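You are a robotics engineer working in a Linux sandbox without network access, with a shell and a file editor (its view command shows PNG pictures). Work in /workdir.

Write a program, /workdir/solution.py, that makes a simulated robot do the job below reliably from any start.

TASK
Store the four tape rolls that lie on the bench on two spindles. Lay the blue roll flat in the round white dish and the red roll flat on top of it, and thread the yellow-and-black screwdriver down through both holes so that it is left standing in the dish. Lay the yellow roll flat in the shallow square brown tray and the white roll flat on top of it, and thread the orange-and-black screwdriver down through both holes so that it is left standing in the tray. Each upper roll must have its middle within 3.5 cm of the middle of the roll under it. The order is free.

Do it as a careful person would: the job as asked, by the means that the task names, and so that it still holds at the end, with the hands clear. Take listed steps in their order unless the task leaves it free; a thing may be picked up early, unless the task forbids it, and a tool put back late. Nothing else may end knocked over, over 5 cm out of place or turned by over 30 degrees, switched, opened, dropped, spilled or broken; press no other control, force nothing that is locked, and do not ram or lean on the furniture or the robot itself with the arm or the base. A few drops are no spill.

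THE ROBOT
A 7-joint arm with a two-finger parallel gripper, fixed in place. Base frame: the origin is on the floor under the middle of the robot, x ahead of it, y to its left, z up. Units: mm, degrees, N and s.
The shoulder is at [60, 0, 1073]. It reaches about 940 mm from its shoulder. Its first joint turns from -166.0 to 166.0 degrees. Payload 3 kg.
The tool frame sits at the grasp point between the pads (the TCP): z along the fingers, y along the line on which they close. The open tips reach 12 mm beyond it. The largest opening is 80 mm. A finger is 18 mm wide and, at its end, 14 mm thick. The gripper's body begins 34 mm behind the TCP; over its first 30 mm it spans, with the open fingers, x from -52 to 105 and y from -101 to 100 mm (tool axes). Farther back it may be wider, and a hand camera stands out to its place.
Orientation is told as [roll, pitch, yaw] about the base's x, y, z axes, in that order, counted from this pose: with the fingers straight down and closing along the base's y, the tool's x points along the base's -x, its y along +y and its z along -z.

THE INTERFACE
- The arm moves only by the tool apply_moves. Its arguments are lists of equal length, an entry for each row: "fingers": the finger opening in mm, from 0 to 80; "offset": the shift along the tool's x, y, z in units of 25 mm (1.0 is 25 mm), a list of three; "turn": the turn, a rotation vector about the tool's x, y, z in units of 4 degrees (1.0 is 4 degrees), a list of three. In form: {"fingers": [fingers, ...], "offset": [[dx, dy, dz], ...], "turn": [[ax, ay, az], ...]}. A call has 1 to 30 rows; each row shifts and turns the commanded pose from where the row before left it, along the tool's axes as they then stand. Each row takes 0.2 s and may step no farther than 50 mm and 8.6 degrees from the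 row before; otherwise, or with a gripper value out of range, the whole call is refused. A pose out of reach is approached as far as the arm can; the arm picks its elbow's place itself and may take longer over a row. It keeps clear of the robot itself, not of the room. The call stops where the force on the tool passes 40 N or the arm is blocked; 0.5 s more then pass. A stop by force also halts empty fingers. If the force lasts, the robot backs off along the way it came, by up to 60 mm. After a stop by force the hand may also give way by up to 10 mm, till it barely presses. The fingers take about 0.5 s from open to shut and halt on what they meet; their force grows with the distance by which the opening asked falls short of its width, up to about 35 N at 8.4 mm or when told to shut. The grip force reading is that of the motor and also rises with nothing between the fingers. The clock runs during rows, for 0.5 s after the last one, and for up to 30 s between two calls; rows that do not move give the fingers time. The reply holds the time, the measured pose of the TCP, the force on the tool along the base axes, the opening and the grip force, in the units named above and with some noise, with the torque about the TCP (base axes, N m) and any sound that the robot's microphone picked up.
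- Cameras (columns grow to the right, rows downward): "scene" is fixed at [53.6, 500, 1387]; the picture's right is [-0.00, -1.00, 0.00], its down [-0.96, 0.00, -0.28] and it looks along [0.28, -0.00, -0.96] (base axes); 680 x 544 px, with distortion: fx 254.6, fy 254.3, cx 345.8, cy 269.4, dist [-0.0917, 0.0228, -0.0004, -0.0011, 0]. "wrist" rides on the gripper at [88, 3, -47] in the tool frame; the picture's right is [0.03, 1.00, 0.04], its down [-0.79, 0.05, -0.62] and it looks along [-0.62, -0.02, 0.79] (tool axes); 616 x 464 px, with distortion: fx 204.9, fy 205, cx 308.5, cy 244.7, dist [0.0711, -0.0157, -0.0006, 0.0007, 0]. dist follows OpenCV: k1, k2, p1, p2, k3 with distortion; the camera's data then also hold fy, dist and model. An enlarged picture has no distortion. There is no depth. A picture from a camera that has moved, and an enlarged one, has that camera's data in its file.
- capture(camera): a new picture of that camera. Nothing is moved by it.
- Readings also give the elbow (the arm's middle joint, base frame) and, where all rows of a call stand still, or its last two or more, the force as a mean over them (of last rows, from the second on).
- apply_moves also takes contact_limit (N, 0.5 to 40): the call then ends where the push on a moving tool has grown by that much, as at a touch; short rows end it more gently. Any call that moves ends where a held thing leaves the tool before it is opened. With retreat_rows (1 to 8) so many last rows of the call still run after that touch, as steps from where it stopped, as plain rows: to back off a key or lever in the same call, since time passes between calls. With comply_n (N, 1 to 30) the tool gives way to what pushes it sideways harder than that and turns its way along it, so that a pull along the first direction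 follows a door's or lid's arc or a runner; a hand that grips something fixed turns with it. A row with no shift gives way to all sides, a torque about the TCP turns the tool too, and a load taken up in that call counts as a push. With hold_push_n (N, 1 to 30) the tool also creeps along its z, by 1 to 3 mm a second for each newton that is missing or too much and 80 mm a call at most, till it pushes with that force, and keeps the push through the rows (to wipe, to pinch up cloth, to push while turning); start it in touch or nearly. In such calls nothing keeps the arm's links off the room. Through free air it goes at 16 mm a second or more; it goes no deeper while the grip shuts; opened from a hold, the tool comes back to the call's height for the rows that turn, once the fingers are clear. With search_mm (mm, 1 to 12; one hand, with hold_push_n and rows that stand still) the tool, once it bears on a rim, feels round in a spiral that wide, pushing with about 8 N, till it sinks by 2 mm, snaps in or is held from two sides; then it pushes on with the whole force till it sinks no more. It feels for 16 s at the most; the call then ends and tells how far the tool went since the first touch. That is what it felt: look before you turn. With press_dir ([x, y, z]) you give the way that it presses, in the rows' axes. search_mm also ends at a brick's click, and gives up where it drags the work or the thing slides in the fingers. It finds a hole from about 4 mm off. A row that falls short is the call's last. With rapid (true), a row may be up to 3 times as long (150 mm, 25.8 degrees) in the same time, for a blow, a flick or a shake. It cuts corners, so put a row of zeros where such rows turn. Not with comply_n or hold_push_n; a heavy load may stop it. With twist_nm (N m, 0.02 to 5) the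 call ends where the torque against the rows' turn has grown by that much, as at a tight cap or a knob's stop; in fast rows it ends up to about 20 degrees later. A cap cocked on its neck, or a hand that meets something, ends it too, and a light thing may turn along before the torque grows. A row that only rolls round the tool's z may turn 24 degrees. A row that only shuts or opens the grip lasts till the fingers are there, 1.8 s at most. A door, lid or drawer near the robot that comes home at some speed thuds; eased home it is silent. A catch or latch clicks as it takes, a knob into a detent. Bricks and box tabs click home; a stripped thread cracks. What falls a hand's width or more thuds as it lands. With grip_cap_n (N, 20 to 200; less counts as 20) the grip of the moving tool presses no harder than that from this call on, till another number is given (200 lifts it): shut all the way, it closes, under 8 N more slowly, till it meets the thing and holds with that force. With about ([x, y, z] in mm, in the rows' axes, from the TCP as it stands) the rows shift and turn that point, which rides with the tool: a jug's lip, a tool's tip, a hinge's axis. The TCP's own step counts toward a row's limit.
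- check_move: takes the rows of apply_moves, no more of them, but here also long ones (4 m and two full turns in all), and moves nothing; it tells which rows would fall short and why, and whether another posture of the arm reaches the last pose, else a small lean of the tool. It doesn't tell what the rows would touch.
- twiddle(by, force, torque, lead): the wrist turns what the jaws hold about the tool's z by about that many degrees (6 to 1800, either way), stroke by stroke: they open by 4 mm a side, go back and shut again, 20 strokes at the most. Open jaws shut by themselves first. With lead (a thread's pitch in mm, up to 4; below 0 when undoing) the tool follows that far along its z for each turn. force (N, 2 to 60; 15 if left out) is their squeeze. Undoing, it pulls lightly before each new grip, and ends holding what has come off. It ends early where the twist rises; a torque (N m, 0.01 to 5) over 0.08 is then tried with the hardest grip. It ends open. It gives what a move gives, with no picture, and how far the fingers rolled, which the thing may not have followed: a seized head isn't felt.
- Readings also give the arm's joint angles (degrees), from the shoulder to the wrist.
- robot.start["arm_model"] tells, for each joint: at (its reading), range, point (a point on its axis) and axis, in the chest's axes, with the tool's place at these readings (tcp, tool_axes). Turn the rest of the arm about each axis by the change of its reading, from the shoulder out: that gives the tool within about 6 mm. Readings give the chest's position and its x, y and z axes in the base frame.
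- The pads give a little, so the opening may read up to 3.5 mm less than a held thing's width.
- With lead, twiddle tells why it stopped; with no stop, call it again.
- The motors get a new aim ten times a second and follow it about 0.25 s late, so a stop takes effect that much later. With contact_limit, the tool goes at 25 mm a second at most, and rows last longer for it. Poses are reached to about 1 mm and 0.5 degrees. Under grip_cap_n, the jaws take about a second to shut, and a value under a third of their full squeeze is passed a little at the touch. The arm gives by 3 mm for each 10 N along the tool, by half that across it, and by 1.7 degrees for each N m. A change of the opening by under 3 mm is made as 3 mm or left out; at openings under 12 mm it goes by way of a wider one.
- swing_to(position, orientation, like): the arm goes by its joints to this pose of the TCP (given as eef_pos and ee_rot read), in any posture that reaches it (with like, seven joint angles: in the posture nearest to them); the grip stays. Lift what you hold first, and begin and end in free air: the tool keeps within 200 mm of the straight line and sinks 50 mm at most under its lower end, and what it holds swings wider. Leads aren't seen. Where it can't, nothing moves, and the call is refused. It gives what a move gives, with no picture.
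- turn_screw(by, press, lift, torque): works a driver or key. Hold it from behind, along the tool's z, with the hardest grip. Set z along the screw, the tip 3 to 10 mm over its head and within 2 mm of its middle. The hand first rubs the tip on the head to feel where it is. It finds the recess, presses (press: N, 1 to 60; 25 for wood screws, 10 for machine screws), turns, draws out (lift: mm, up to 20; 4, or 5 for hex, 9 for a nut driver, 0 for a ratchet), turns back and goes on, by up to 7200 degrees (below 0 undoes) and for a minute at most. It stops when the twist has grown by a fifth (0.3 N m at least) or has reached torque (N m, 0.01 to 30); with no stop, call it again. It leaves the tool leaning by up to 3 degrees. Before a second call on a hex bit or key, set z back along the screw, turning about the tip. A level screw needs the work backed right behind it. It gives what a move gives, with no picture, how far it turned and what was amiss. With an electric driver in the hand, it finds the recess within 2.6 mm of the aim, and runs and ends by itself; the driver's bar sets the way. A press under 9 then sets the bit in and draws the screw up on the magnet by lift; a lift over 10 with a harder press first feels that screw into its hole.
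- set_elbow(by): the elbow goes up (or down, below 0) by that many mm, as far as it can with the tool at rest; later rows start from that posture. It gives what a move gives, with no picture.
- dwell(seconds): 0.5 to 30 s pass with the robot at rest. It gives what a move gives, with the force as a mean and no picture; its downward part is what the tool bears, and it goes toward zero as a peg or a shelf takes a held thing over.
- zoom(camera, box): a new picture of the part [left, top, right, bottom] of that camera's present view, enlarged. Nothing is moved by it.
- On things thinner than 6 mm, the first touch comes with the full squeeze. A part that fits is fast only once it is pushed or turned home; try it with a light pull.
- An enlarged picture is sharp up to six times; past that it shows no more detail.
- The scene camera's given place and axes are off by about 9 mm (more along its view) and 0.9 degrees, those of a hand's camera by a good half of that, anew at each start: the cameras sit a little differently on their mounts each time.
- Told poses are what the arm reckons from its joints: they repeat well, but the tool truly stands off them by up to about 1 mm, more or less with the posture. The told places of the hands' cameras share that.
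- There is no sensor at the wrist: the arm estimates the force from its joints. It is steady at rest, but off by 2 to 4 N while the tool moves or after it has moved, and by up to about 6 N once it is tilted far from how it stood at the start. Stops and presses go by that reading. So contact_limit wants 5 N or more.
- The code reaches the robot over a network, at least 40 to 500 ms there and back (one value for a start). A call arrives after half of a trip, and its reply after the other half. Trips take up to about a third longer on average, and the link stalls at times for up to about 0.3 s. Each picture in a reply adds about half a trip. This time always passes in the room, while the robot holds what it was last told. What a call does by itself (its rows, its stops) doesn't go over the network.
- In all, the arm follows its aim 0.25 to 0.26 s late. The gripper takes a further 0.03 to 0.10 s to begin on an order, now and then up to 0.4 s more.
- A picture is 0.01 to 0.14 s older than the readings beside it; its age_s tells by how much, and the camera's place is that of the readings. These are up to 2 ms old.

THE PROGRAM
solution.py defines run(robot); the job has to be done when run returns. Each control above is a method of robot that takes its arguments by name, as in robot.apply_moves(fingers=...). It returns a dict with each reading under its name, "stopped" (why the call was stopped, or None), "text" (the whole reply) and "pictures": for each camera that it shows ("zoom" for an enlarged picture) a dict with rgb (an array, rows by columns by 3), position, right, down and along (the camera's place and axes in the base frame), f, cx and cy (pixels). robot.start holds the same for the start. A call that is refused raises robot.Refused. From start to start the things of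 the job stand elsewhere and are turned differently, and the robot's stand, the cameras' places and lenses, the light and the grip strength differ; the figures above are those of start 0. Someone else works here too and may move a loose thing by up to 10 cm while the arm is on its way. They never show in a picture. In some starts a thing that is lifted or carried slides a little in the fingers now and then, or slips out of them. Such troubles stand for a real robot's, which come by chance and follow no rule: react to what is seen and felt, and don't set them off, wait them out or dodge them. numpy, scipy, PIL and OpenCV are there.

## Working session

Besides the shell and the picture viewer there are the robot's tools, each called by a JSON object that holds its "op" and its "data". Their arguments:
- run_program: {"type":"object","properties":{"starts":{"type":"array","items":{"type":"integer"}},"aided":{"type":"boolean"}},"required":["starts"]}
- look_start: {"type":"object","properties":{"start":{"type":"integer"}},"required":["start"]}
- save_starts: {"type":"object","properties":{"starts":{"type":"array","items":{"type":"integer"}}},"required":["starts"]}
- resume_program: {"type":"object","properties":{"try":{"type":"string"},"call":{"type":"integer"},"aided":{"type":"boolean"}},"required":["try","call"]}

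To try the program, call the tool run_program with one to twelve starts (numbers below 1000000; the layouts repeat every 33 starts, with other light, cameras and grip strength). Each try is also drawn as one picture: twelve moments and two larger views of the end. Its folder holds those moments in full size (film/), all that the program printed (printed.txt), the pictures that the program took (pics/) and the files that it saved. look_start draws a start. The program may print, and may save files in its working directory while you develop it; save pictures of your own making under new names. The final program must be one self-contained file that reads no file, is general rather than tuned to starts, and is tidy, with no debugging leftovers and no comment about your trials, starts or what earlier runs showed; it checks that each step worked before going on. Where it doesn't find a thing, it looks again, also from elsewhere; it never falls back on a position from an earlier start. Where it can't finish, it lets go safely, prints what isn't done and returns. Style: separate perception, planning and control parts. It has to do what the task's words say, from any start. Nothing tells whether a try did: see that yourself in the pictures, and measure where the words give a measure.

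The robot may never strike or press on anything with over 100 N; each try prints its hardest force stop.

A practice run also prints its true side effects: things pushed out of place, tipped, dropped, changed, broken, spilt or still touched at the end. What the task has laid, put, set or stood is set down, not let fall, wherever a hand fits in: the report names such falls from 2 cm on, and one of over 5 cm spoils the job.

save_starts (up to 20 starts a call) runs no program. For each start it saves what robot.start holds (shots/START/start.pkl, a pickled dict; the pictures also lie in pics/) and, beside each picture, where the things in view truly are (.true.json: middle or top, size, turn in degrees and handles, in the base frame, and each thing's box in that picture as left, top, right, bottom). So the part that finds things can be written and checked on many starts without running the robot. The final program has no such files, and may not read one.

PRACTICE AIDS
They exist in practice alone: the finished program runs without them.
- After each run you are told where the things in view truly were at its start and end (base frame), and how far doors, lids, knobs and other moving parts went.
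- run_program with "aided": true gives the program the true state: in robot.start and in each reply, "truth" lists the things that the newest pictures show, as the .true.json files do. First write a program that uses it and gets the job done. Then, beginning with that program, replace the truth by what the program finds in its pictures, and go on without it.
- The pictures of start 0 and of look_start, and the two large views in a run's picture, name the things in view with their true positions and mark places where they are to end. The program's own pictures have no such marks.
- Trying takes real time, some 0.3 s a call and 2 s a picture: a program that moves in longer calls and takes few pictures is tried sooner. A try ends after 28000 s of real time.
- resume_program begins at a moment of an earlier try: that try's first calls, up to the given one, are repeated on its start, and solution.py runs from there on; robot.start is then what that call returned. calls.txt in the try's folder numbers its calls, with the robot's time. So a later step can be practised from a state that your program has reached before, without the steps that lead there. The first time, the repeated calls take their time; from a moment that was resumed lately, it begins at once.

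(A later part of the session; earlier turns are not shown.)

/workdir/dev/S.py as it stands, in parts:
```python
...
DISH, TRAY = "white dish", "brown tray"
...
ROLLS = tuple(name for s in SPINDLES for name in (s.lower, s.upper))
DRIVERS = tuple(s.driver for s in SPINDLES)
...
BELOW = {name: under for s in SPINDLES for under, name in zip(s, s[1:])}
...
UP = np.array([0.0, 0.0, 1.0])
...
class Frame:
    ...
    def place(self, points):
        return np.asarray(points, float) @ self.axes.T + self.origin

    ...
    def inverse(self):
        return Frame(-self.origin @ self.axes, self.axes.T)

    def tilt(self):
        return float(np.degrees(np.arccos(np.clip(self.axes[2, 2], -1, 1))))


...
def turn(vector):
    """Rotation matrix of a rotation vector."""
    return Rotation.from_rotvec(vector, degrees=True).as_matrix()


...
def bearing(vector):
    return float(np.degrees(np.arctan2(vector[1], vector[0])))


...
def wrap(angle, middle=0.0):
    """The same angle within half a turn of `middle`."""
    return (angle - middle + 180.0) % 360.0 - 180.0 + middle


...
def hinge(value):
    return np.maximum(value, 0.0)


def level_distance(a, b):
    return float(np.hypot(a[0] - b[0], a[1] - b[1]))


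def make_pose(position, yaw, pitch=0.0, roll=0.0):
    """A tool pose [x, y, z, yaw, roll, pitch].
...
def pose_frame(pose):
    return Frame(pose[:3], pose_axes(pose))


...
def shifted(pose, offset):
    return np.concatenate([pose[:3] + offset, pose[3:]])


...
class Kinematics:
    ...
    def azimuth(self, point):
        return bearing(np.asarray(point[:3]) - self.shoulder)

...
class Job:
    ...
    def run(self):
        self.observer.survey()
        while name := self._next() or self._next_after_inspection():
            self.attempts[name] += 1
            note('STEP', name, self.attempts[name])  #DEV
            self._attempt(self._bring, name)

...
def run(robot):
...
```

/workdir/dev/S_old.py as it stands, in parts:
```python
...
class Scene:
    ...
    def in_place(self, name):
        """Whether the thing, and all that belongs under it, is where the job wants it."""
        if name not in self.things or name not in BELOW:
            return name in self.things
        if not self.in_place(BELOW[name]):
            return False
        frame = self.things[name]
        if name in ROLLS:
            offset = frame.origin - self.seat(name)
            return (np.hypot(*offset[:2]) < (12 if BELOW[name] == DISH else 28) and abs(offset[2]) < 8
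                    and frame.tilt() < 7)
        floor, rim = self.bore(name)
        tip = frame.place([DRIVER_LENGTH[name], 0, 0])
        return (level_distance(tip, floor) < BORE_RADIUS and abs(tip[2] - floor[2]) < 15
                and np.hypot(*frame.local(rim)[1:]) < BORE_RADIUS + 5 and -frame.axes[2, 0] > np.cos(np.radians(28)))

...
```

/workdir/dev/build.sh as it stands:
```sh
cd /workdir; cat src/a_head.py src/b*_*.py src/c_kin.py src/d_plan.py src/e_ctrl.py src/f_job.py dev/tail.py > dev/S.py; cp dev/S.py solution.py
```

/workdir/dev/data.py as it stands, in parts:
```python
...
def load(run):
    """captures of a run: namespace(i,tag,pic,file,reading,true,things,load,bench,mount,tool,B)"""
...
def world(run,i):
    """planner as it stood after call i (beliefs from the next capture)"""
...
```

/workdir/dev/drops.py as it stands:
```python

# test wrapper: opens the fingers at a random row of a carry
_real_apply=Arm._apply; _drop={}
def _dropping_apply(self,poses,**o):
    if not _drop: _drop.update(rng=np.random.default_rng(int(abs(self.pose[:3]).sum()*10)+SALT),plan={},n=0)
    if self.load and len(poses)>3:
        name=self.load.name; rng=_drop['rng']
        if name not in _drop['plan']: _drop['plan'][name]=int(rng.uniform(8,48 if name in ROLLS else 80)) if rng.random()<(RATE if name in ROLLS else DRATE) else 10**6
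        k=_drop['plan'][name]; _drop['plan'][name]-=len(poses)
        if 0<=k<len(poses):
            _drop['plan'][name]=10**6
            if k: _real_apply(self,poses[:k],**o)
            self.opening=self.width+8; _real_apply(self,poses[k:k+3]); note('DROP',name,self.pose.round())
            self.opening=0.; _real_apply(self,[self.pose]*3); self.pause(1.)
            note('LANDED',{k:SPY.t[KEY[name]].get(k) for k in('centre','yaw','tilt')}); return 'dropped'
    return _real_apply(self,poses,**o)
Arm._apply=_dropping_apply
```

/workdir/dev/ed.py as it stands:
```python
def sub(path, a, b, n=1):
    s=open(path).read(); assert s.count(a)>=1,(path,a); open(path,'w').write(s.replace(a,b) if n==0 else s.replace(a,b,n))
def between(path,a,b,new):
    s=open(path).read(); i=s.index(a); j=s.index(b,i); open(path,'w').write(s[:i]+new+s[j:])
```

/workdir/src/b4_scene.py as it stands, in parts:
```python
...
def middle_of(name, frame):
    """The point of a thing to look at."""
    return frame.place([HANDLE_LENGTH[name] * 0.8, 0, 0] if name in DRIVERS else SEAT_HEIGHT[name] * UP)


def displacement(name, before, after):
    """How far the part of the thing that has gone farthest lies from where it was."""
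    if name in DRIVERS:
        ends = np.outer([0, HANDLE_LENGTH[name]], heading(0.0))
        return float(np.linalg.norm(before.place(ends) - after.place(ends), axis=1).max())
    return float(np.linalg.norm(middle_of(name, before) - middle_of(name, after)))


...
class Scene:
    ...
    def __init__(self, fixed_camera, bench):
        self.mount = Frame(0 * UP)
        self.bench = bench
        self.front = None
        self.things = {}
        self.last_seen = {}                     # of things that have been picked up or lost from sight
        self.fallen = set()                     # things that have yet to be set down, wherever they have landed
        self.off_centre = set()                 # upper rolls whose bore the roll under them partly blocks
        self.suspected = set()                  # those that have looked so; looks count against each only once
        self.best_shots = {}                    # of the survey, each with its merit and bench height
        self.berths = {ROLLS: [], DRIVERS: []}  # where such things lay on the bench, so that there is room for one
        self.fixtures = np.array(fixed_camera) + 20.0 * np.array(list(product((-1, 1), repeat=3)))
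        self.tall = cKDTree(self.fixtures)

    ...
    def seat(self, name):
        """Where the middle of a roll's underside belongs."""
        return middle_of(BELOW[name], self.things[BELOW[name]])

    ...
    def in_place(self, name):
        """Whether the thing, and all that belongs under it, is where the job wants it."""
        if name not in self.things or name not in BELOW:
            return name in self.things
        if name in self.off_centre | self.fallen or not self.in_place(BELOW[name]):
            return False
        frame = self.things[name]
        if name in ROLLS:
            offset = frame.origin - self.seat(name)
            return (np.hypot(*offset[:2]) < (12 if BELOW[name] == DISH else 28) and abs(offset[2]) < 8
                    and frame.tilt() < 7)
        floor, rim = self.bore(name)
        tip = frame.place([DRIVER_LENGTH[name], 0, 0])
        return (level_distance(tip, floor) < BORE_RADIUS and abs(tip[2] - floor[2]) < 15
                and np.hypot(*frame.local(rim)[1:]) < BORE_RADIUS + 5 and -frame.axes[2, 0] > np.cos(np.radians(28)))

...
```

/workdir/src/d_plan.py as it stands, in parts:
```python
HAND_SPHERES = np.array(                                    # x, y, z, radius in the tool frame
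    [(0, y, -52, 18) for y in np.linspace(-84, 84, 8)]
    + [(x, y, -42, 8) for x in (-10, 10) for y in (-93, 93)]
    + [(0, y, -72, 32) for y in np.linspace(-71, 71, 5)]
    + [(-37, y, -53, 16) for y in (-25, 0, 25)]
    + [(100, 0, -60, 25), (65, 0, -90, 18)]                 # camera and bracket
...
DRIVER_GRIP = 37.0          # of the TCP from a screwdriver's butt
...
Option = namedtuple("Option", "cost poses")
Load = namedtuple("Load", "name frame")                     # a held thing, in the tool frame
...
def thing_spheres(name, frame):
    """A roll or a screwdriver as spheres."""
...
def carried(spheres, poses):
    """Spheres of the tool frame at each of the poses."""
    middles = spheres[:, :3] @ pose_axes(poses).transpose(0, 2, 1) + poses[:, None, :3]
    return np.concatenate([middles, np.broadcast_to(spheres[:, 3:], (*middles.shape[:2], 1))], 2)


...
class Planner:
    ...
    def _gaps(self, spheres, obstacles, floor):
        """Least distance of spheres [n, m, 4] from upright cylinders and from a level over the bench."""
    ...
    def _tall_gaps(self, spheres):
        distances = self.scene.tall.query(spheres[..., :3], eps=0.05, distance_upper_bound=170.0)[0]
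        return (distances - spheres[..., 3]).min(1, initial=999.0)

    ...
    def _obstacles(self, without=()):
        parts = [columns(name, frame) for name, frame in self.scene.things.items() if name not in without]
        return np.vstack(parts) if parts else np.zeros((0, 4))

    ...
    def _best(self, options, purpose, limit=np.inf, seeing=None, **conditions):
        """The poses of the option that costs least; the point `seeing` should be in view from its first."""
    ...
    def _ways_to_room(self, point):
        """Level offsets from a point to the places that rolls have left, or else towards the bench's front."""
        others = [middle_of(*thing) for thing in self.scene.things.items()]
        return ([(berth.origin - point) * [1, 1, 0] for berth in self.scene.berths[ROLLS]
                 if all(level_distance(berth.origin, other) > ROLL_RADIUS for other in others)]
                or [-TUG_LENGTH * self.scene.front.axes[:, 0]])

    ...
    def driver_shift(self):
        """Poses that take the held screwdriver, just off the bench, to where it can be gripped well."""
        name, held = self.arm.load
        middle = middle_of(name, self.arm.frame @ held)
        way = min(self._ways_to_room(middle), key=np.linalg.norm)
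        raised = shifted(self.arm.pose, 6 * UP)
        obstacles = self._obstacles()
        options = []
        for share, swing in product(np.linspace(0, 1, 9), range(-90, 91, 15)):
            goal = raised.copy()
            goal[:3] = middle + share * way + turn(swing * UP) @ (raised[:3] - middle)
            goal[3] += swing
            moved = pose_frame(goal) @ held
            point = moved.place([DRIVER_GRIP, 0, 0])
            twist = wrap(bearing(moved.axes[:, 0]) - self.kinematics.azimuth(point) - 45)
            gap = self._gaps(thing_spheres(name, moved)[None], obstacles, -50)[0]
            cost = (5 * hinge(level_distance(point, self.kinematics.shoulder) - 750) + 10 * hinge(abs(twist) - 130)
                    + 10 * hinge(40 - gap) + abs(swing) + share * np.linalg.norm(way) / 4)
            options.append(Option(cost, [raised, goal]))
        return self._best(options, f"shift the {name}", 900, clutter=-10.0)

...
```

{"op": "run_program", "data": {"starts": [112,113,114,115,116,117], "aided": true}}

```text
start 112: the program ran to its end; ended at 458 s after 237 calls; force stops 0; side effects: none; picture: runs/056_start112/film.png
truly, at the start (base frame, mm): parcel tape roll middle [638.0, 261.0, 852.0], turned 9.0 degrees; trinket dish middle [566.0, 407.0, 840.0], turned -142.0 degrees; parcel tape roll middle [808.0, 114.0, 852.0], turned -93.0 degrees; flat screwdriver middle [203.0, 684.0, 843.0], turned -151.0 degrees; trinket dish top [566.0, 407.0, 836.0], turned -142.0 degrees; parcel tape roll middle [262.0, 574.0, 852.0], turned -117.0 degrees; brown tray top [429.0, 511.0, 831.0], turned -125.0 degrees; parcel tape roll middle [752.0, 385.0, 852.0], turned -63.0 degrees; cross screwdriver middle [64.0, 817.0,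 843.0], turned 129.0 degrees
truly, at the end (base frame, mm): parcel tape roll middle [567.0, 408.0, 876.0], turned 8.0 degrees; trinket dish middle [567.0, 407.0, 840.0], turned -142.0 degrees; parcel tape roll middle [570.0, 406.0, 924.0], turned -53.0 degrees; flat screwdriver middle [583.0, 389.0, 942.0], turned 157.0 degrees; parcel tape roll middle [429.0, 511.0, 856.0], turned -137.0 degrees; parcel tape roll middle [433.0, 510.0, 904.0], turned -47.0 degrees; cross screwdriver middle [459.0, 495.0, 934.0], turned 146.0 degrees; tray middle [429.0, 511.0, 843.0], turned -125.0 degrees
truly, parts that move: postal scale tare button slides from 0 (shut) to 3 (open) mm: -0 at the start, -0 to -0 on the way, -0 at the end; order carton front flap turns from 0 (shut) to 170 (open) degrees: 133 at the start, 133 to 133 on the way, 133 at the end; order carton right flap turns from 0 (shut) to 170 (open) degrees: 126.2 at the start, 126.2 to 126.2 on the way, 126.2 at the end; barcode scanner power switch turns from -10 (shut) to 10 (open) degrees: -10 at the start, -10 to -10 on the way, -10 at the end; postal scale power switch turns from -10 (shut) to 10 (open) degrees: -10 at the start, -10 to -10 on the way, -10 at the end; order carton left flap turns from 0 (shut) to 170 (open) degrees: 130.1 at the start, 130.1 to 130.1 on the way, 130.1 at the end; label printer print button slides from 0 (shut) to 3 (open) mm: -0 at the start, -0 to -0 on the way, -0 at the end
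Setback: the red roll has slipped out of the fingers.
Setback: the yellow screwdriver has slipped out of the fingers.
Setback: the orange screwdriver has slipped out of the fingers.
Setback: the fingers have missed the orange screwdriver.
Setback: the fingers have missed the orange screwdriver.
Both spindles are complete.

start 113: the program ran to its end; ended at 492 s after 226 calls; force stops 0; side effects: none; picture: runs/056_start113/film.png
truly, at the start (base frame, mm): parcel tape roll middle [598.0, 282.0, 842.0], turned -135.0 degrees; trinket dish middle [559.0, 453.0, 830.0], turned 35.0 degrees; parcel tape roll middle [712.0, 210.0, 842.0], turned -45.0 degrees; flat screwdriver middle [179.0, 689.0, 834.0], turned -125.0 degrees; trinket dish top [559.0, 453.0, 826.0], turned 35.0 degrees; parcel tape roll middle [229.0, 588.0, 842.0], turned 139.0 degrees; brown tray top [403.0, 542.0, 822.0], turned -118.0 degrees; parcel tape roll middle [739.0, 399.0, 842.0], turned 79.0 degrees; cross screwdriver middle [15.0, 789.0, 834.0], turned -121.0 degrees; tray middle [403.0, 542.0, 833.0], turned -118.0 degrees; order carton front flap middle [692.0, 517.0, 965.0], turned to 149.6 degrees (shut 0.0, open 170.0)
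truly, at the end (base frame, mm): parcel tape roll middle [557.0, 453.0, 866.0], turned -91.0 degrees; trinket dish middle [559.0, 453.0, 830.0], turned 35.0 degrees; parcel tape roll middle [561.0, 450.0, 914.0], turned -54.0 degrees; flat screwdriver middle [580.0, 434.0, 932.0], turned 103.0 degrees; parcel tape roll middle [405.0, 541.0, 846.0], turned 62.0 degrees; parcel tape roll middle [408.0, 540.0, 894.0], turned 28.0 degrees; cross screwdriver middle [438.0, 534.0, 925.0], turned 171.0 degrees; order carton front flap middle [692.0, 517.0, 965.0], turned to 149.6 degrees (shut 0.0, open 170.0); tray middle [403.0, 542.0, 833.0], turned -118.0 degrees
truly, parts that move: order carton front flap turns from 0 (shut) to 170 (open) degrees: 149.6 at the start, 149.6 to 149.6 on the way, 149.6 at the end; order carton left flap turns from 0 (shut) to 170 (open) degrees: 153.1 at the start, 153.1 to 153.1 on the way, 153.1 at the end; barcode scanner power switch turns from -10 (shut) to 10 (open) degrees: -10 at the start, -10 to -10 on the way, -10 at the end; order carton right flap turns from 0 (shut) to 170 (open) degrees: 131.2 at the start, 131.2 to 131.2 on the way, 131.2 at the end; postal scale tare button slides from 0 (shut) to 3 (open) mm: -0 at the start, -0 to -0 on the way, -0 at the end; postal scale power switch turns from -10 (shut) to 10 (open) degrees: -10 at the start, -10 to -10 on the way, -10 at the end; order carton back flap turns from 0 (shut) to 170 (open) degrees: 129.2 at the start, 129.2 to 129.2 on the way, 129.2 at the end
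Setback: the red roll has slipped out of the fingers.
Setback: the red roll has slipped out of the fingers.
Setback: the yellow screwdriver has slipped out of the fingers.
Both spindles are complete.

start 114: the program ran to its end; ended at 842 s after 395 calls; force stops 1, the hardest at 51 N; side effects: screwdriver on the floor; flat screwdriver was dropped, not set down; tape x19 doesn't lie flat; picture: runs/056_start114/film.png
truly, at the start (base frame, mm): parcel tape roll middle [548.0, 248.0, 844.0], turned 113.0 degrees; trinket dish middle [643.0, 364.0, 832.0], turned -6.0 degrees; parcel tape roll middle [675.0, 105.0, 844.0], turned 43.0 degrees; flat screwdriver middle [264.0, 667.0, 836.0], turned -139.0 degrees; trinket dish top [643.0, 364.0, 828.0], turned -6.0 degrees; parcel tape roll middle [344.0, 574.0, 844.0], turned -54.0 degrees; brown tray top [475.0, 488.0, 824.0], turned -151.0 degrees; parcel tape roll middle [772.0, 289.0, 844.0], turned 97.0 degrees; cross screwdriver middle [177.0, 766.0, 836.0], turned -158.0 degrees
truly, at the end (base frame, mm): parcel tape roll middle [648.0, 358.0, 868.0], turned -158.0 degrees; trinket dish middle [643.0, 364.0, 832.0], turned -6.0 degrees; parcel tape roll middle [649.0, 356.0, 916.0], turned -108.0 degrees; flat screwdriver middle [651.0, 332.0, 932.0], turned 106.0 degrees; parcel tape roll middle [467.0, 503.0, 848.0], turned -27.0 degrees; brown tray top [474.0, 489.0, 824.0], turned -151.0 degrees; parcel tape roll middle [552.0, 412.0, 862.0], turned -44.0 degrees; cross screwdriver middle [203.0, 545.0, 16.0], turned 12.0 degrees; tray middle [474.0, 489.0, 835.0], turned -151.0 degrees; order carton front flap middle [813.0, 373.0, 964.0], turned to 154.8 degrees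 (shut 0.0, open 170.0)
truly, parts that move: order carton front flap turns from 0 (shut) to 170 (open) degrees: 154.8 at the start, 154.8 to 154.8 on the way, 154.8 at the end; order carton left flap turns from 0 (shut) to 170 (open) degrees: 128.1 at the start, 128.1 to 128.1 on the way, 128.1 at the end; order carton right flap turns from 0 (shut) to 170 (open) degrees: 114.2 at the start, 114.2 to 114.2 on the way, 114.2 at the end; barcode scanner power switch turns from -10 (shut) to 10 (open) degrees: -10 at the start, -10 to -10 on the way, -10 at the end; postal scale tare button slides from 0 (shut) to 3 (open) mm: -0 at the start, -0 to -0 on the way, -0 at the end; postal scale power switch turns from -10 (shut) to 10 (open) degrees: -10 at the start, -10 to -10 on the way, -10 at the end; order carton back flap turns from 0 (shut) to 170 (open) degrees: 166.5 at the start, 166.5 to 166.5 on the way, 166.5 at the end
Setback: the yellow screwdriver has slipped out of the fingers.
Setback: the yellow screwdriver has slid in the fingers.
Setback: the orange screwdriver has slipped out of the fingers.
Setback: a move was cut short: stopped in row 16: the force on the tool passed its limit at 51 N (the readings are from after the stop); the commanded pose is now the measured one.
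Setback: the arm fell short of a pose.
Setback: the orange screwdriver does not stay where it is.
Setback: there is no clear way to put the orange screwdriver aside.
Setback: there is no clear way to put the orange screwdriver aside.
Setback: there is no clear way to put the orange screwdriver aside.
Setback: there is no clear way to put the orange screwdriver aside.
Setback: there is no clear way to put the orange screwdriver aside.
Setback: there is no clear way to put the orange screwdriver aside.
Setback: there is no clear way to put the orange screwdriver aside.
Not in place: orange screwdriver.

start 115: the program ran to its end; ended at 503 s after 215 calls; force stops 0; side effects: flat screwdriver was dropped, not set down; picture: runs/056_start115/film.png
truly, at the start (base frame, mm): parcel tape roll middle [582.0, 299.0, 839.0], turned -122.0 degrees; trinket dish middle [541.0, 474.0, 827.0], turned 48.0 degrees; parcel tape roll middle [756.0, 187.0, 839.0], turned -117.0 degrees; flat screwdriver middle [165.0, 692.0, 830.0], turned -126.0 degrees; trinket dish top [541.0, 474.0, 823.0], turned 48.0 degrees; parcel tape roll middle [214.0, 571.0, 839.0], turned -36.0 degrees; brown tray top [384.0, 538.0, 818.0], turned -128.0 degrees; parcel tape roll middle [693.0, 375.0, 839.0], turned -168.0 degrees; cross screwdriver middle [16.0, 746.0, 830.0], turned -174.0 degrees
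truly, at the end (base frame, mm): parcel tape roll middle [555.0, 479.0, 863.0], turned -90.0 degrees; trinket dish middle [549.0, 477.0, 827.0], turned 48.0 degrees; parcel tape roll middle [553.0, 470.0, 911.0], turned -69.0 degrees; flat screwdriver middle [542.0, 446.0, 927.0], turned 95.0 degrees; trinket dish top [549.0, 477.0, 823.0], turned 48.0 degrees; parcel tape roll middle [384.0, 537.0, 843.0], turned -123.0 degrees; brown tray top [384.0, 538.0, 818.0], turned -128.0 degrees; parcel tape roll middle [387.0, 536.0, 891.0], turned -169.0 degrees; cross screwdriver middle [421.0, 517.0, 920.0], turned 147.0 degrees; order carton front flap middle [716.0, 507.0, 975.0], turned to 124.0 degrees (shut 0.0, open 170.0); tray middle [384.0, 538.0, 830.0], turned -128.0 degrees
truly, parts that move: order carton front flap turns from 0 (shut) to 170 (open) degrees: 124 at the start, 124 to 124 on the way, 124 at the end; order carton left flap turns from 0 (shut) to 170 (open) degrees: 164.8 at the start, 164.8 to 164.8 on the way, 164.8 at the end; order carton right flap turns from 0 (shut) to 170 (open) degrees: 162.6 at the start, 162.6 to 162.6 on the way, 162.6 at the end; barcode scanner power switch turns from -10 (shut) to 10 (open) degrees: -10 at the start, -10 to -10 on the way, -10 at the end; postal scale tare button slides from 0 (shut) to 3 (open) mm: -0 at the start, -0 to -0 on the way, -0 at the end; postal scale power switch turns from -10 (shut) to 10 (open) degrees: -10 at the start, -10 to -10 on the way, -10 at the end; order carton back flap turns from 0 (shut) to 170 (open) degrees: 156.6 at the start, 156.6 to 156.6 on the way, 156.6 at the end
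Setback: the yellow screwdriver has slipped out of the fingers.
Setback: the orange screwdriver has slipped out of the fingers.
Both spindles are complete.

start 116: the program ran to its end; ended at 1212 s after 570 calls; force stops 0; side effects: flat screwdriver was dropped, not set down; screwdriver was dropped, not set down; picture: runs/056_start116/film.png
truly, at the start (base frame, mm): parcel tape roll middle [609.0, 315.0, 853.0], turned 37.0 degrees; trinket dish middle [579.0, 501.0, 841.0], turned -124.0 degrees; parcel tape roll middle [781.0, 233.0, 853.0], turned 1.0 degrees; flat screwdriver middle [188.0, 757.0, 845.0], turned -137.0 degrees; trinket dish top [579.0, 501.0, 837.0], turned -124.0 degrees; parcel tape roll middle [206.0, 662.0, 853.0], turned -43.0 degrees; brown tray top [385.0, 556.0, 833.0], turned 50.0 degrees; parcel tape roll middle [738.0, 450.0, 853.0], turned -130.0 degrees; cross screwdriver middle [89.0, 864.0, 845.0], turned -173.0 degrees
truly, at the end (base frame, mm): parcel tape roll middle [578.0, 501.0, 877.0], turned -73.0 degrees; trinket dish middle [579.0, 500.0, 841.0], turned -122.0 degrees; parcel tape roll middle [576.0, 501.0, 925.0], turned 156.0 degrees; flat screwdriver middle [486.0, 624.0, 856.0], turned -177.0 degrees; parcel tape roll middle [384.0, 556.0, 857.0], turned -31.0 degrees; brown tray top [385.0, 557.0, 833.0], turned 50.0 degrees; parcel tape roll middle [383.0, 557.0, 905.0], turned -140.0 degrees; cross screwdriver middle [209.0, 686.0, 845.0], turned 146.0 degrees; tray middle [385.0, 557.0, 844.0], turned 50.0 degrees
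truly, parts that move: order carton left flap turns from 0 (shut) to 170 (open) degrees: 166.4 at the start, 166.4 to 166.4 on the way, 166.4 at the end; postal scale tare button slides from 0 (shut) to 3 (open) mm: -0 at the start, -0 to -0 on the way, -0 at the end; barcode scanner power switch turns from -10 (shut) to 10 (open) degrees: -10 at the start, -10 to -10 on the way, -10 at the end; postal scale power switch turns from -10 (shut) to 10 (open) degrees: -10 at the start, -10 to -10 on the way, -10 at the end; order carton front flap turns from 0 (shut) to 170 (open) degrees: 136.9 at the start, 136.9 to 136.9 on the way, 136.9 at the end; order carton back flap turns from 0 (shut) to 170 (open) degrees: 116.2 at the start, 116.2 to 116.2 on the way, 116.2 at the end
Setback: the blue roll has slipped out of the fingers.
Setback: something is in the way of the red roll.
Setback: the yellow screwdriver has slipped out of the fingers.
Setback: the fingers have missed the yellow screwdriver.
Setback: something bars the way to the yellow screwdriver.
Setback: the fingers have missed the yellow screwdriver.
Setback: the fingers have missed the yellow screwdriver.
Setback: something bars the way to the yellow screwdriver.
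Setback: something bars the way to the yellow screwdriver.
Setback: the fingers have missed the yellow screwdriver.
Setback: something bars the way to the yellow screwdriver.
Setback: the fingers have missed the yellow screwdriver.
Setback: the orange screwdriver has slipped out of the fingers.
Setback: there is no clear way to grip the orange screwdriver.
Setback: there is no clear way to grip the orange screwdriver.
Setback: there is no clear way to grip the orange screwdriver.
Setback: there is no clear way to grip the orange screwdriver.
Setback: there is no clear way to grip the orange screwdriver.
Setback: there is no clear way to grip the orange screwdriver.
Setback: there is no clear way to grip the orange screwdriver.
Setback: there is no clear way to grip the orange screwdriver.
Setback: there is no clear way to grip the orange screwdriver.
Not in place: yellow screwdriver, orange screwdriver.

start 117: the program ran to its end; ended at 426 s after 205 calls; force stops 0; side effects: none; picture: runs/056_start117/film.png
truly, at the start (base frame, mm): parcel tape roll middle [617.0, 154.0, 847.0], turned 129.0 degrees; trinket dish middle [681.0, 337.0, 835.0], turned 56.0 degrees; parcel tape roll middle [723.0, 36.0, 847.0], turned 125.0 degrees; flat screwdriver middle [307.0, 642.0, 839.0], turned -129.0 degrees; trinket dish top [681.0, 337.0, 831.0], turned 56.0 degrees; parcel tape roll middle [360.0, 532.0, 847.0], turned -39.0 degrees; brown tray top [536.0, 442.0, 827.0], turned -28.0 degrees; parcel tape roll middle [819.0, 227.0, 847.0], turned -144.0 degrees; cross screwdriver middle [221.0, 761.0, 839.0], turned 164.0 degrees; tray middle [536.0, 442.0, 838.0], turned -28.0 degrees; order carton left flap middle [774.0, 462.0,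 971.0], turned to 140.9 degrees (shut 0.0, open 170.0); earphones box middle [657.0, 537.0, 841.0], turned -34.0 degrees
truly, at the end (base frame, mm): parcel tape roll middle [679.0, 337.0, 871.0], turned 158.0 degrees; trinket dish middle [681.0, 336.0, 835.0], turned 56.0 degrees; parcel tape roll middle [679.0, 336.0, 919.0], turned 56.0 degrees; flat screwdriver middle [663.0, 320.0, 936.0], turned 49.0 degrees; parcel tape roll middle [534.0, 443.0, 851.0], turned -26.0 degrees; parcel tape roll middle [538.0, 440.0, 899.0], turned -156.0 degrees; cross screwdriver middle [562.0, 410.0, 929.0], turned 131.0 degrees; order carton left flap middle [774.0, 462.0, 971.0], turned to 140.9 degrees (shut 0.0, open 170.0); tray middle [536.0, 442.0, 838.0], turned -28.0 degrees
truly, parts that move: order carton left flap turns from 0 (shut) to 170 (open) degrees: 140.9 at the start, 140.9 to 140.9 on the way, 140.9 at the end; order carton front flap turns from 0 (shut) to 170 (open) degrees: 167.7 at the start, 167.7 to 167.7 on the way, 167.7 at the end; order carton back flap turns from 0 (shut) to 170 (open) degrees: 119.2 at the start, 119.2 to 119.2 on the way, 119.2 at the end; barcode scanner power switch turns from -10 (shut) to 10 (open) degrees: -10 at the start, -10 to -10 on the way, -10 at the end; postal scale tare button slides from 0 (shut) to 3 (open) mm: -0 at the start, -0 to -0 on the way, -0 at the end; order carton right flap turns from 0 (shut) to 170 (open) degrees: 137.9 at the start, 137.9 to 137.9 on the way, 137.9 at the end; postal scale power switch turns from -10 (shut) to 10 (open) degrees: -10 at the start, -10 to -10 on the way, -10 at the end
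Setback: the yellow screwdriver has slipped out of the fingers.
Setback: there is no clear way to reach the yellow screwdriver.
Setback: there is no clear way to reach the yellow screwdriver.
Setback: there is no clear way to reach the yellow screwdriver.
Setback: there is no clear way to reach the yellow screwdriver.
Setback: there is no clear way to reach the yellow screwdriver.
Setback: there is no clear way to reach the yellow screwdriver.
Setback: there is no clear way to reach the yellow screwdriver.
Setback: there is no clear way to reach the yellow screwdriver.
Setback: there is no clear way to reach the yellow screwdriver.
Setback: the orange screwdriver has slipped out of the fingers.
Not in place: yellow screwdriver.
```

```bash
cd /workdir; cat > /tmp/a.py <<'E'
import glob,pickle,re,numpy as np
for f in sorted(glob.glob('runs/0[1-4]*/dev.txt')):
    if f[5:8] in('037','038'): continue
    for l in open(f):
        if 'slipped out' in l:
            L=pickle.load(open(f.replace('dev.txt','log.pkl'),'rb')); i=int(l.split()[0])
            j=i-1 if L[i][0]=='dwell' else i
            g=max(k for k in range(j) if 'grip' in L[k][1].get('tag',''))
            d=np.subtract(L[j][2]['eef_pos'],L[g][2]['eef_pos'])
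            print(l.split()[4][0],'%.1fs'%(L[j][2]['time']-L[g][2]['time']),round(np.hypot(*d[:2])),round(d[2]),end=' | ')
E
dev/py /tmp/a.py; echo; grep -h 'DROP\|LANDED' runs/056*/dev.txt | cut -c1-120
```

```text
r 1.9s 2 81 | r 1.7s 1 76 | r 3.4s 1 58 | s 8.4s 174 214 | s 2.0s 2 28 | s 7.0s 4 173 | s 6.3s 126 6 | r 2.4s 2 45 | r 2.6s 0 47 | r 3.7s 2 71 | r 2.6s 0 45 | r 6.5s 103 116 | r 2.0s 0 34 | s 7.4s 1 86 | s 7.9s 80 164 | s 9.9s 221 258 | r 7.5s 35 127 | s 7.8s 100 214 | s 8.4s 108 159 | r 2.4s 3 41 | s 9.1s 169 167 | s 3.0s 1 60 | s 3.6s 3 76 | s 2.2s 1 42 | r 6.1s 118 96 | s 2.2s 0 44 | 
106 DROP red roll [830. 151. 913. -30.  -0.  -0.]
108 LANDED {'centre': [806.0, 121.0, 852.0], 'yaw': -93.0, 'tilt': 0}
135 DROP yellow screwdriver [266. 718. 895. 209.   0.   2.]
137 LANDED {'centre': [211.0, 665.0, 841.0], 'yaw': -154.0, 'tilt': 79}
174 DROP orange screwdriver [ 249.  642. 1047.  144.   -0.   45.]
176 LANDED {'centre': [184.0, 782.0, 843.0], 'yaw': 160.0, 'tilt': 22}
125 DROP red roll [756. 282. 907.  60.  -0.  -0.]
127 LANDED {'centre': [712.0, 210.0, 842.0], 'yaw': -45.0, 'tilt': 0}
156 DROP yellow screwdriver [ 305.  682. 1002.  197.    0.   20.]
158 LANDED {'centre': [184.0, 715.0, 826.0], 'yaw': -134.0, 'tilt': 173}
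191 DROP orange screwdriver [107. 710. 841. 239.  -3.   2.]
193 LANDED {'centre': [102.0, 699.0, 834.0], 'yaw': -117.0, 'tilt': 1}
135 DROP yellow screwdriver [ 644.  355. 1096.  160.   -3.   87.]
137 LANDED {'centre': [646.0, 346.0, 935.0], 'yaw': 119.0, 'tilt': 81}
211 DROP orange screwdriver [ 482.  475. 1088.  140.   -0.   90.]
213 LANDED {'centre': [495.0, 462.0, 929.0], 'yaw': 137.0, 'tilt': 42}
124 DROP yellow screwdriver [ 550.  464. 1083.  190.   -3.   88.]
126 LANDED {'centre': [549.0, 455.0, 929.0], 'yaw': 123.0, 'tilt': 86}
183 DROP orange screwdriver [ 187.  658. 1026.  156.   -0.   42.]
185 LANDED {'centre': [43.0, 679.0, 822.0], 'yaw': 154.0, 'tilt': 173}
54 DROP blue roll [639. 346. 936. -45.   0.   0.]
56 LANDED {'centre': [609.0, 315.0, 853.0], 'yaw': 37.0, 'tilt': 0}
123 DROP red roll [545. 527. 945.  50.   0.  -0.]
125 LANDED {'centre': [579.0, 501.0, 968.0], 'yaw': 21.0, 'tilt': 0}
163 DROP yellow screwdriver [ 508.  554. 1123.  164.   -0.   72.]
165 LANDED {'centre': [486.0, 625.0, 856.0], 'yaw': -177.0, 'tilt': 101}
418 DROP orange screwdriver [ 216.  673. 1059.  145.    0.   50.]
420 LANDED {'centre': [210.0, 685.0, 845.0], 'yaw': 146.0, 'tilt': 0}
132 DROP yellow screwdriver [ 674.  323. 1057.  160.   -4.   90.]
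134 LANDED {'centre': [675.0, 329.0, 1081.0], 'yaw': 99.0, 'tilt': 88}
174 DROP orange screwdriver [ 436.  561. 1069.  130.   -0.   58.]
176 LANDED {'centre': [405.0, 700.0, 831.0], 'yaw': 163.0, 'tilt': 173}
```

```bash
cd /workdir; awk '/SLIP the orange screw/{f=1} f' runs/056_start112/dev.txt | grep -v 'again\|travel\|a view' | head -22 | cut -c1-150; echo; awk '/SLIP the orange screw/{f=1} f' runs/056_start116/dev.txt | grep -v 'again\|travel\|a view' | head -32 | cut -c1-150
```

```text
177 SLIP the orange screwdriver has slipped out of the fingers
177 STEP orange screwdriver 2
179  seen orange screwdriver 0.70 1.00 [281. 748. 845.] err [1.6 0.8 0.6] tip [-0.  -3.9 -5.7]
179  plan grip the orange screwdriver cost 97 ok 16/30 [246. 760. 846. 161.   0.   2.] cpu 48
181  seen orange screwdriver 0.69 1.00 [281. 748. 845.] err [1.6 0.8 0.6] tip [ 0.6 -2.5 -5.7]
183  seen orange screwdriver 0.79 0.86 [282. 747. 845.] err [1.8 0.6 0.6] tip [ 0.6 -3.  -5.7]
184 stopped _pick_up_driver/_pick_up/_seize/feel/_dropping_apply/_call stopped in row 7: the force on the tool changed by as much as was asked; the co
184 width 44.4
186 SETBACK the fingers have missed the orange screwdriver [243. 760. 940. 161.  -0.   2.]
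187 STEP orange screwdriver 3
189  seen orange screwdriver 0.64 1.00 [282. 748. 845.] err [1.9 0.6 0.6] tip [ 0.  -5.  -5.7]
189  plan grip the orange screwdriver cost 557 ok 16/30 [246. 760. 846. 161.   0.   6.] cpu 50
191  seen orange screwdriver 0.73 1.00 [281. 747. 845.] err [1.5 0.5 0.6] tip [-0.  -4.  -5.7]
193  seen orange screwdriver 0.80 0.81 [281. 747. 845.] err [1.6 0.8 0.6] tip [ 0.7 -2.  -5.7]
194 stopped _pick_up_driver/_pick_up/_seize/feel/_dropping_apply/_call stopped in row 7: the force on the tool changed by as much as was asked; the co
194 width 44.4
196 SETBACK the fingers have missed the orange screwdriver [236. 763. 939. 160.   0.   6.]
197 STEP orange screwdriver 4
199  seen orange screwdriver 0.67 1.00 [281. 748. 845.] err [1.4 0.6 0.6] tip [-0.1 -4.  -5.7]
199  plan grip the orange screwdriver cost 933 ok 16/30 [246. 760. 846. 161.   0.  -2.] cpu 52
199  plan reach the orange screwdriver cost 63 ok 507/960 [225. 767. 843. -19.   0.  -2.] cpu 53
201  seen orange screwdriver 0.72 0.88 [280. 748. 845.] err [0.7 1.  0.6] tip [-0.8 -3.6 -5.7]

421 SLIP the orange screwdriver has slipped out of the fingers
421 STEP orange screwdriver 2
423  seen orange screwdriver 0.67 1.00 [294. 629. 846.] err [-0.9  1.3  0.9] tip [-0.4  2.   0.9]
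423  plan straighten the arm cost 0 ok 15/15 [ 203.  526. 1043.   75.    0.    0.] cpu 142
425 untwist [ 44.8   1.6  30.2 121.1  -1.1  57.9   0.7] [ 203.  526. 1043.   75.   -0.    0.]
426 untwisted [ 44.8   1.6  30.2 121.1  -1.1  57.9   0.7] [ 203.  526. 1043.   75.   -0.    0.]
426  plan grip the orange screwdriver cost inf ok 0/30 [263. 650. 847. 146.   0.   2.] cpu 142
426  plan reach the orange screwdriver cost 76 ok 564/960 [223. 677. 843. 146.  -0.   2.] cpu 142
428  seen orange screwdriver 0.66 1.00 [294. 629. 846.] err [-0.4  1.   0.9] tip [-0.4  1.   0.9]
430  seen orange screwdriver 0.75 1.00 [294. 628. 846.] err [-0.1  0.2  0.9] tip [-0.2  0.1  0.9]
432  plan shift the orange screwdriver cost 43 ok 117/117 [225. 676. 849. 146.   0.   2.] cpu 144
434 stopped _pick_up_driver/_fetch/_set_down/feel/_dropping_apply/_call stopped in row 6: the force on the tool changed by as much as was asked; the c
435 down [-0.8  0.1  2.8  0.   0.   0. ]
438  seen orange screwdriver 0.72 1.00 [294. 628. 846.] err [0.2 0.4 0.9] tip [0.4 0.7 0.9]
438  plan grip the orange screwdriver cost inf ok 0/30 [263. 649. 847. 146.   0.   2.] cpu 144
438 SETBACK there is no clear way to grip the orange screwdriver [222. 678. 924. 146.   0.   2.]
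439 STEP orange screwdriver 3
441  seen orange screwdriver 0.73 1.00 [294. 630. 846.] err [-0.1  1.2  0.9] tip [-2.  -1.8  0.9]
441  plan grip the orange screwdriver cost inf ok 0/30 [263. 650. 847. 147.   0.   2.] cpu 146
441  plan reach the orange screwdriver cost 76 ok 571/960 [223. 676. 843. 147.  -0.   2.] cpu 146
443  seen orange screwdriver 0.66 1.00 [294. 629. 846.] err [0.2 1.  0.9] tip [0.2 0.9 0.9]
445  seen orange screwdriver 0.75 1.00 [294. 628. 846.] err [0.3 0.3 0.9] tip [0.5 0.6 0.9]
447  plan shift the orange screwdriver cost 41 ok 117/117 [224. 676. 849. 146.   0.   2.] cpu 148
449 stopped _pick_up_driver/_fetch/_set_down/feel/_dropping_apply/_call stopped in row 6: the force on the tool changed by as much as was asked; the c
450 down [ 0.  -0.2  2.5  0.   0.   0. ]
453  seen orange screwdriver 0.71 1.00 [294. 628. 846.] err [ 0.4 -1.   0.9] tip [ 0.9 -0.3  0.9]
453  plan grip the orange screwdriver cost inf ok 0/30 [263. 649. 847. 146.   0.   2.] cpu 148
453 SETBACK there is no clear way to grip the orange screwdriver [222. 677. 923. 146.   0.   2.]
454 STEP orange screwdriver 4
456  seen orange screwdriver 0.65 1.00 [294. 628. 846.] err [ 0.6 -0.5  0.9] tip [ 0.9 -0.2  0.9]
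456  plan straighten the arm cost 0 ok 15/15 [ 227.  519. 1043.   72.    0.    0.] cpu 149
458 untwist [ 35.3   1.4  36.9 121.3  -0.8  57.8   0.3] [ 227.  518. 1044.   72.    0.    0.]
```

```bash
cd /workdir && cat > /tmp/e.py <<'E'
from ed import *
f='src/d_plan.py'
between(f,'''        way = min(self._ways_to_room(middle), key=np.linalg.norm)''','''        return self._best(options, f"shift the''','''        ways = [min(self._ways_to_room(middle), key=np.linalg.norm)]
        ways += [(middle_of(name, berth) - middle) * [1, 1, 0] for berth in self.scene.berths[DRIVERS]]
        raised = shifted(self.arm.pose, 6 * UP)
        obstacles = self._obstacles()
        options = []
        for way, share, swing in product(ways, np.linspace(0, 1, 9), range(-90, 91, 15)):
            goal = raised.copy()
            goal[:3] = middle + share * way + turn(swing * UP) @ (raised[:3] - middle)
            goal[3] += swing
            moved = pose_frame(goal) @ held
            grip = make_pose(moved.place([DRIVER_GRIP, 0, 0]), bearing(moved.axes[:, 0]))
            hand = carried(HAND_SPHERES, grip[None])
            twist = wrap(grip[3] - self.kinematics.azimuth(grip) - 45)
            gaps = np.array([self._gaps(thing_spheres(name, moved)[None], obstacles, -50),
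                             self._gaps(hand, obstacles, -50), self._tall_gaps(hand)])
            cost = (5 * hinge(level_distance(grip, self.kinematics.shoulder) - 750) + 10 * hinge(abs(twist) - 130)
                    + 10 * hinge(40 - gaps).sum() + abs(swing) + share * np.linalg.norm(way) / 4
                    + 5 * hinge(40 - displacement(name, self.arm.frame @ held, moved)))
            options.append(Option(cost, [raised, goal]))
''')
f='src/b4_scene.py'
sub(f,'''        self.fallen = set()                     # things that have yet to be set down, wherever they have landed''','''        self.fallen = set()                     # things that lie where they fell; such a roll has yet to be set down''')
sub(f,'''        if name in self.off_centre | self.fallen or not self.in_place(BELOW[name]):
            return False
        frame = self.things[name]
        if name in ROLLS:
            offset = frame.origin - self.seat(name)
            return (np.hypot(*offset[:2]) < (12 if BELOW[name] == DISH else 28) and abs(offset[2]) < 8
                    and frame.tilt() < 7)
''','''        if not self.in_place(BELOW[name]):
            return False
        frame = self.things[name]
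        if name in ROLLS:
            offset = frame.origin - self.seat(name)
            return (np.hypot(*offset[:2]) < (12 if BELOW[name] == DISH else 28) and abs(offset[2]) < 8
                    and frame.tilt() < 7 and name not in self.off_centre | self.fallen)
''')
E
dev/py /tmp/e.py; sh dev/build.sh; cat > /tmp/a.py <<'E'
import data,S,glob,numpy as np
for f in sorted(glob.glob('runs/0[2-5]*/dev.txt')):
  for l in [l for l in open(f) if 'plan shift' in l][:1]:
    i=int(l.split()[0]); run=f[:-8]
    try:
        p,e=data.world(run,i); e0=[x for x in data.load(run) if x.i<i][-1]; n=' '.join(l.split()[4:6])
        p.scene.things={k:v for k,v in e0.things.items() if k!=n}; p.arm.load=S.Load(n,p.arm.frame.inverse()@e0.things[n])
        print(run[5:],'at',p.arm.pose.round()[[0,1,3]],'was',l[l.index('cost'):l.index('cpu')],end=' NOW'); S.OUT=None; print(p.driver_shift()[1].round()[[0,1,3]])
    except Exception as x: print(run,repr(x))
E
dev/py /tmp/a.py
```

```text
021_start19 at [289. 798. -48.] was cost 34 ok 42/117 [351. 678. 838. -48.   0.  36.]  NOW[352. 677. -48.]
021_start7 at [205. 833. -39.] was cost 31 ok 56/117 [245. 716. 851. -39.   6.  36.]  NOW[304. 680. -39.]
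023_start35 at [253. 841. -33.] was cost 46 ok 48/117 [341. 679. 855. -33.  21.  13.]  NOW[342. 679. -33.]
023_start37 at [243. 856.  -6.] was cost 75 ok 69/117 [318. 674. 846.  -6.  27.  -2.]  NOW[316. 674.  -6.]
023_start40 at [204. 833. -39.] was cost 46 ok 48/117 [302. 680. 857. -39.   9.  28.]  NOW[303. 679. -39.]
024_start47 at [ 24. 804.  58.] was cost 39 ok 111/117 [125. 693. 849.  58.   3.  -2.]  NOW[126. 694.  58.]
024_start73 at [205. 833. -39.] was cost 46 ok 47/117 [304. 680. 839. -39.   6.  36.]  NOW[304. 679. -39.]
025_start40 at [204. 834. -39.] was cost 54 ok 47/117 [301. 681. 855. -39.   6.  28.]  NOW[303. 680. -39.]
025_start68 at [255. 841. -33.] was cost 47 ok 46/117 [343. 679. 862. -33.  21.  13.]  NOW[343. 679. -33.]
025_start82 at [ 80. 823. 181.] was cost 35 ok 110/117 [137. 729. 842. 181.  -9.   2.]  NOW[ 58. 748. 181.]
026_start50 at [128. 877.   6.] was cost 88 ok 59/117 [201. 711. 861.   6.  27.  -2.]  NOW[200. 711.   6.]
026_start53 at [219. 804. -33.] was cost 29 ok 66/117 [267. 700. 840. -33.   6.  13.]  NOW[254. 709. -33.]
027_start101 at [255. 843. -32.] was cost 195 ok 29/117 [394. 679. 852. -47.  18.  13.]  NOW[343. 681. -32.]
027_start50 at [ 68. 856.   7.] was cost 53 ok 73/117 [145. 704. 851.   7.  21.  -2.]  NOW[142. 704.   7.]
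027_start70 at [191. 867. 174.] was cost 134 ok 97/117 [265. 684. 852. 174. -24.   2.]  NOW[265. 685. 174.]
037_start70 at [260. 854.  -7.] was cost 720 ok 9/117 [255. 845. 859. -22.  24.  -5.]  NOWruns/037_start70 OutOfReach('there is no clear way to shift the orange screwdriver')
038_start70 at [188. 866.  -6.] was cost 120 ok 74/117 [264. 684. 852.  -6.  24.  -2.]  NOW[263. 683.  -6.]
041_start230 at [126. 803. 240.] was cost 35 ok 90/117 [204. 686. 834. 240.   0.  17.]  NOW[203. 687. 240.]
050_start230 at [343. 624. -17.] was cost 104 ok 81/117 [301. 583. 832.  28.   0.  -2.]  NOW[303. 589.  13.]
052_start103 at [186. 867.  -7.] was cost 134 ok 73/117 [262. 684. 840.  -7.  24.  -2.]  NOW[262. 685.  -7.]
052_start106 at [204. 834. -38.] was cost 45 ok 44/117 [302. 681. 850. -38.   9.  28.]  NOW[304. 680. -38.]
055_start108 at [574. 461. 140.] was cost 1456 ok 1/117 [574. 461. 837. 140.   3.  17.]  NOWruns/055_start108 OutOfReach('there is no clear way to shift the yellow screwdriver')
056_start112 at [221. 768. -19.] was cost 19 ok 73/117 [272. 711. 848. -19.   0.  -2.]  NOW[232. 730. -19.]
056_start113 at [ 23. 803. 239.] was cost 41 ok 97/117 [125. 693. 840. 239.  -3.   2.]  NOW[124. 693. 239.]
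056_start116 at [ 72. 859.   8.] was cost 58 ok 77/117 [146. 706. 855.   8.  21.  -2.]  NOW[145. 706.   8.]
```

```bash
cd /workdir; sed -i 's/rng.uniform(8,48 if name in ROLLS else 80)/rng.uniform(8,30 if name in ROLLS else 38)/' dev/drops.py; sh dev/build.sh; cat dev/drops.py >> solution.py; echo 'SALT=3; RATE=0.15; DRATE=1.0' >> solution.py; python -m py_compile solution.py
```

```text
(no output)
```

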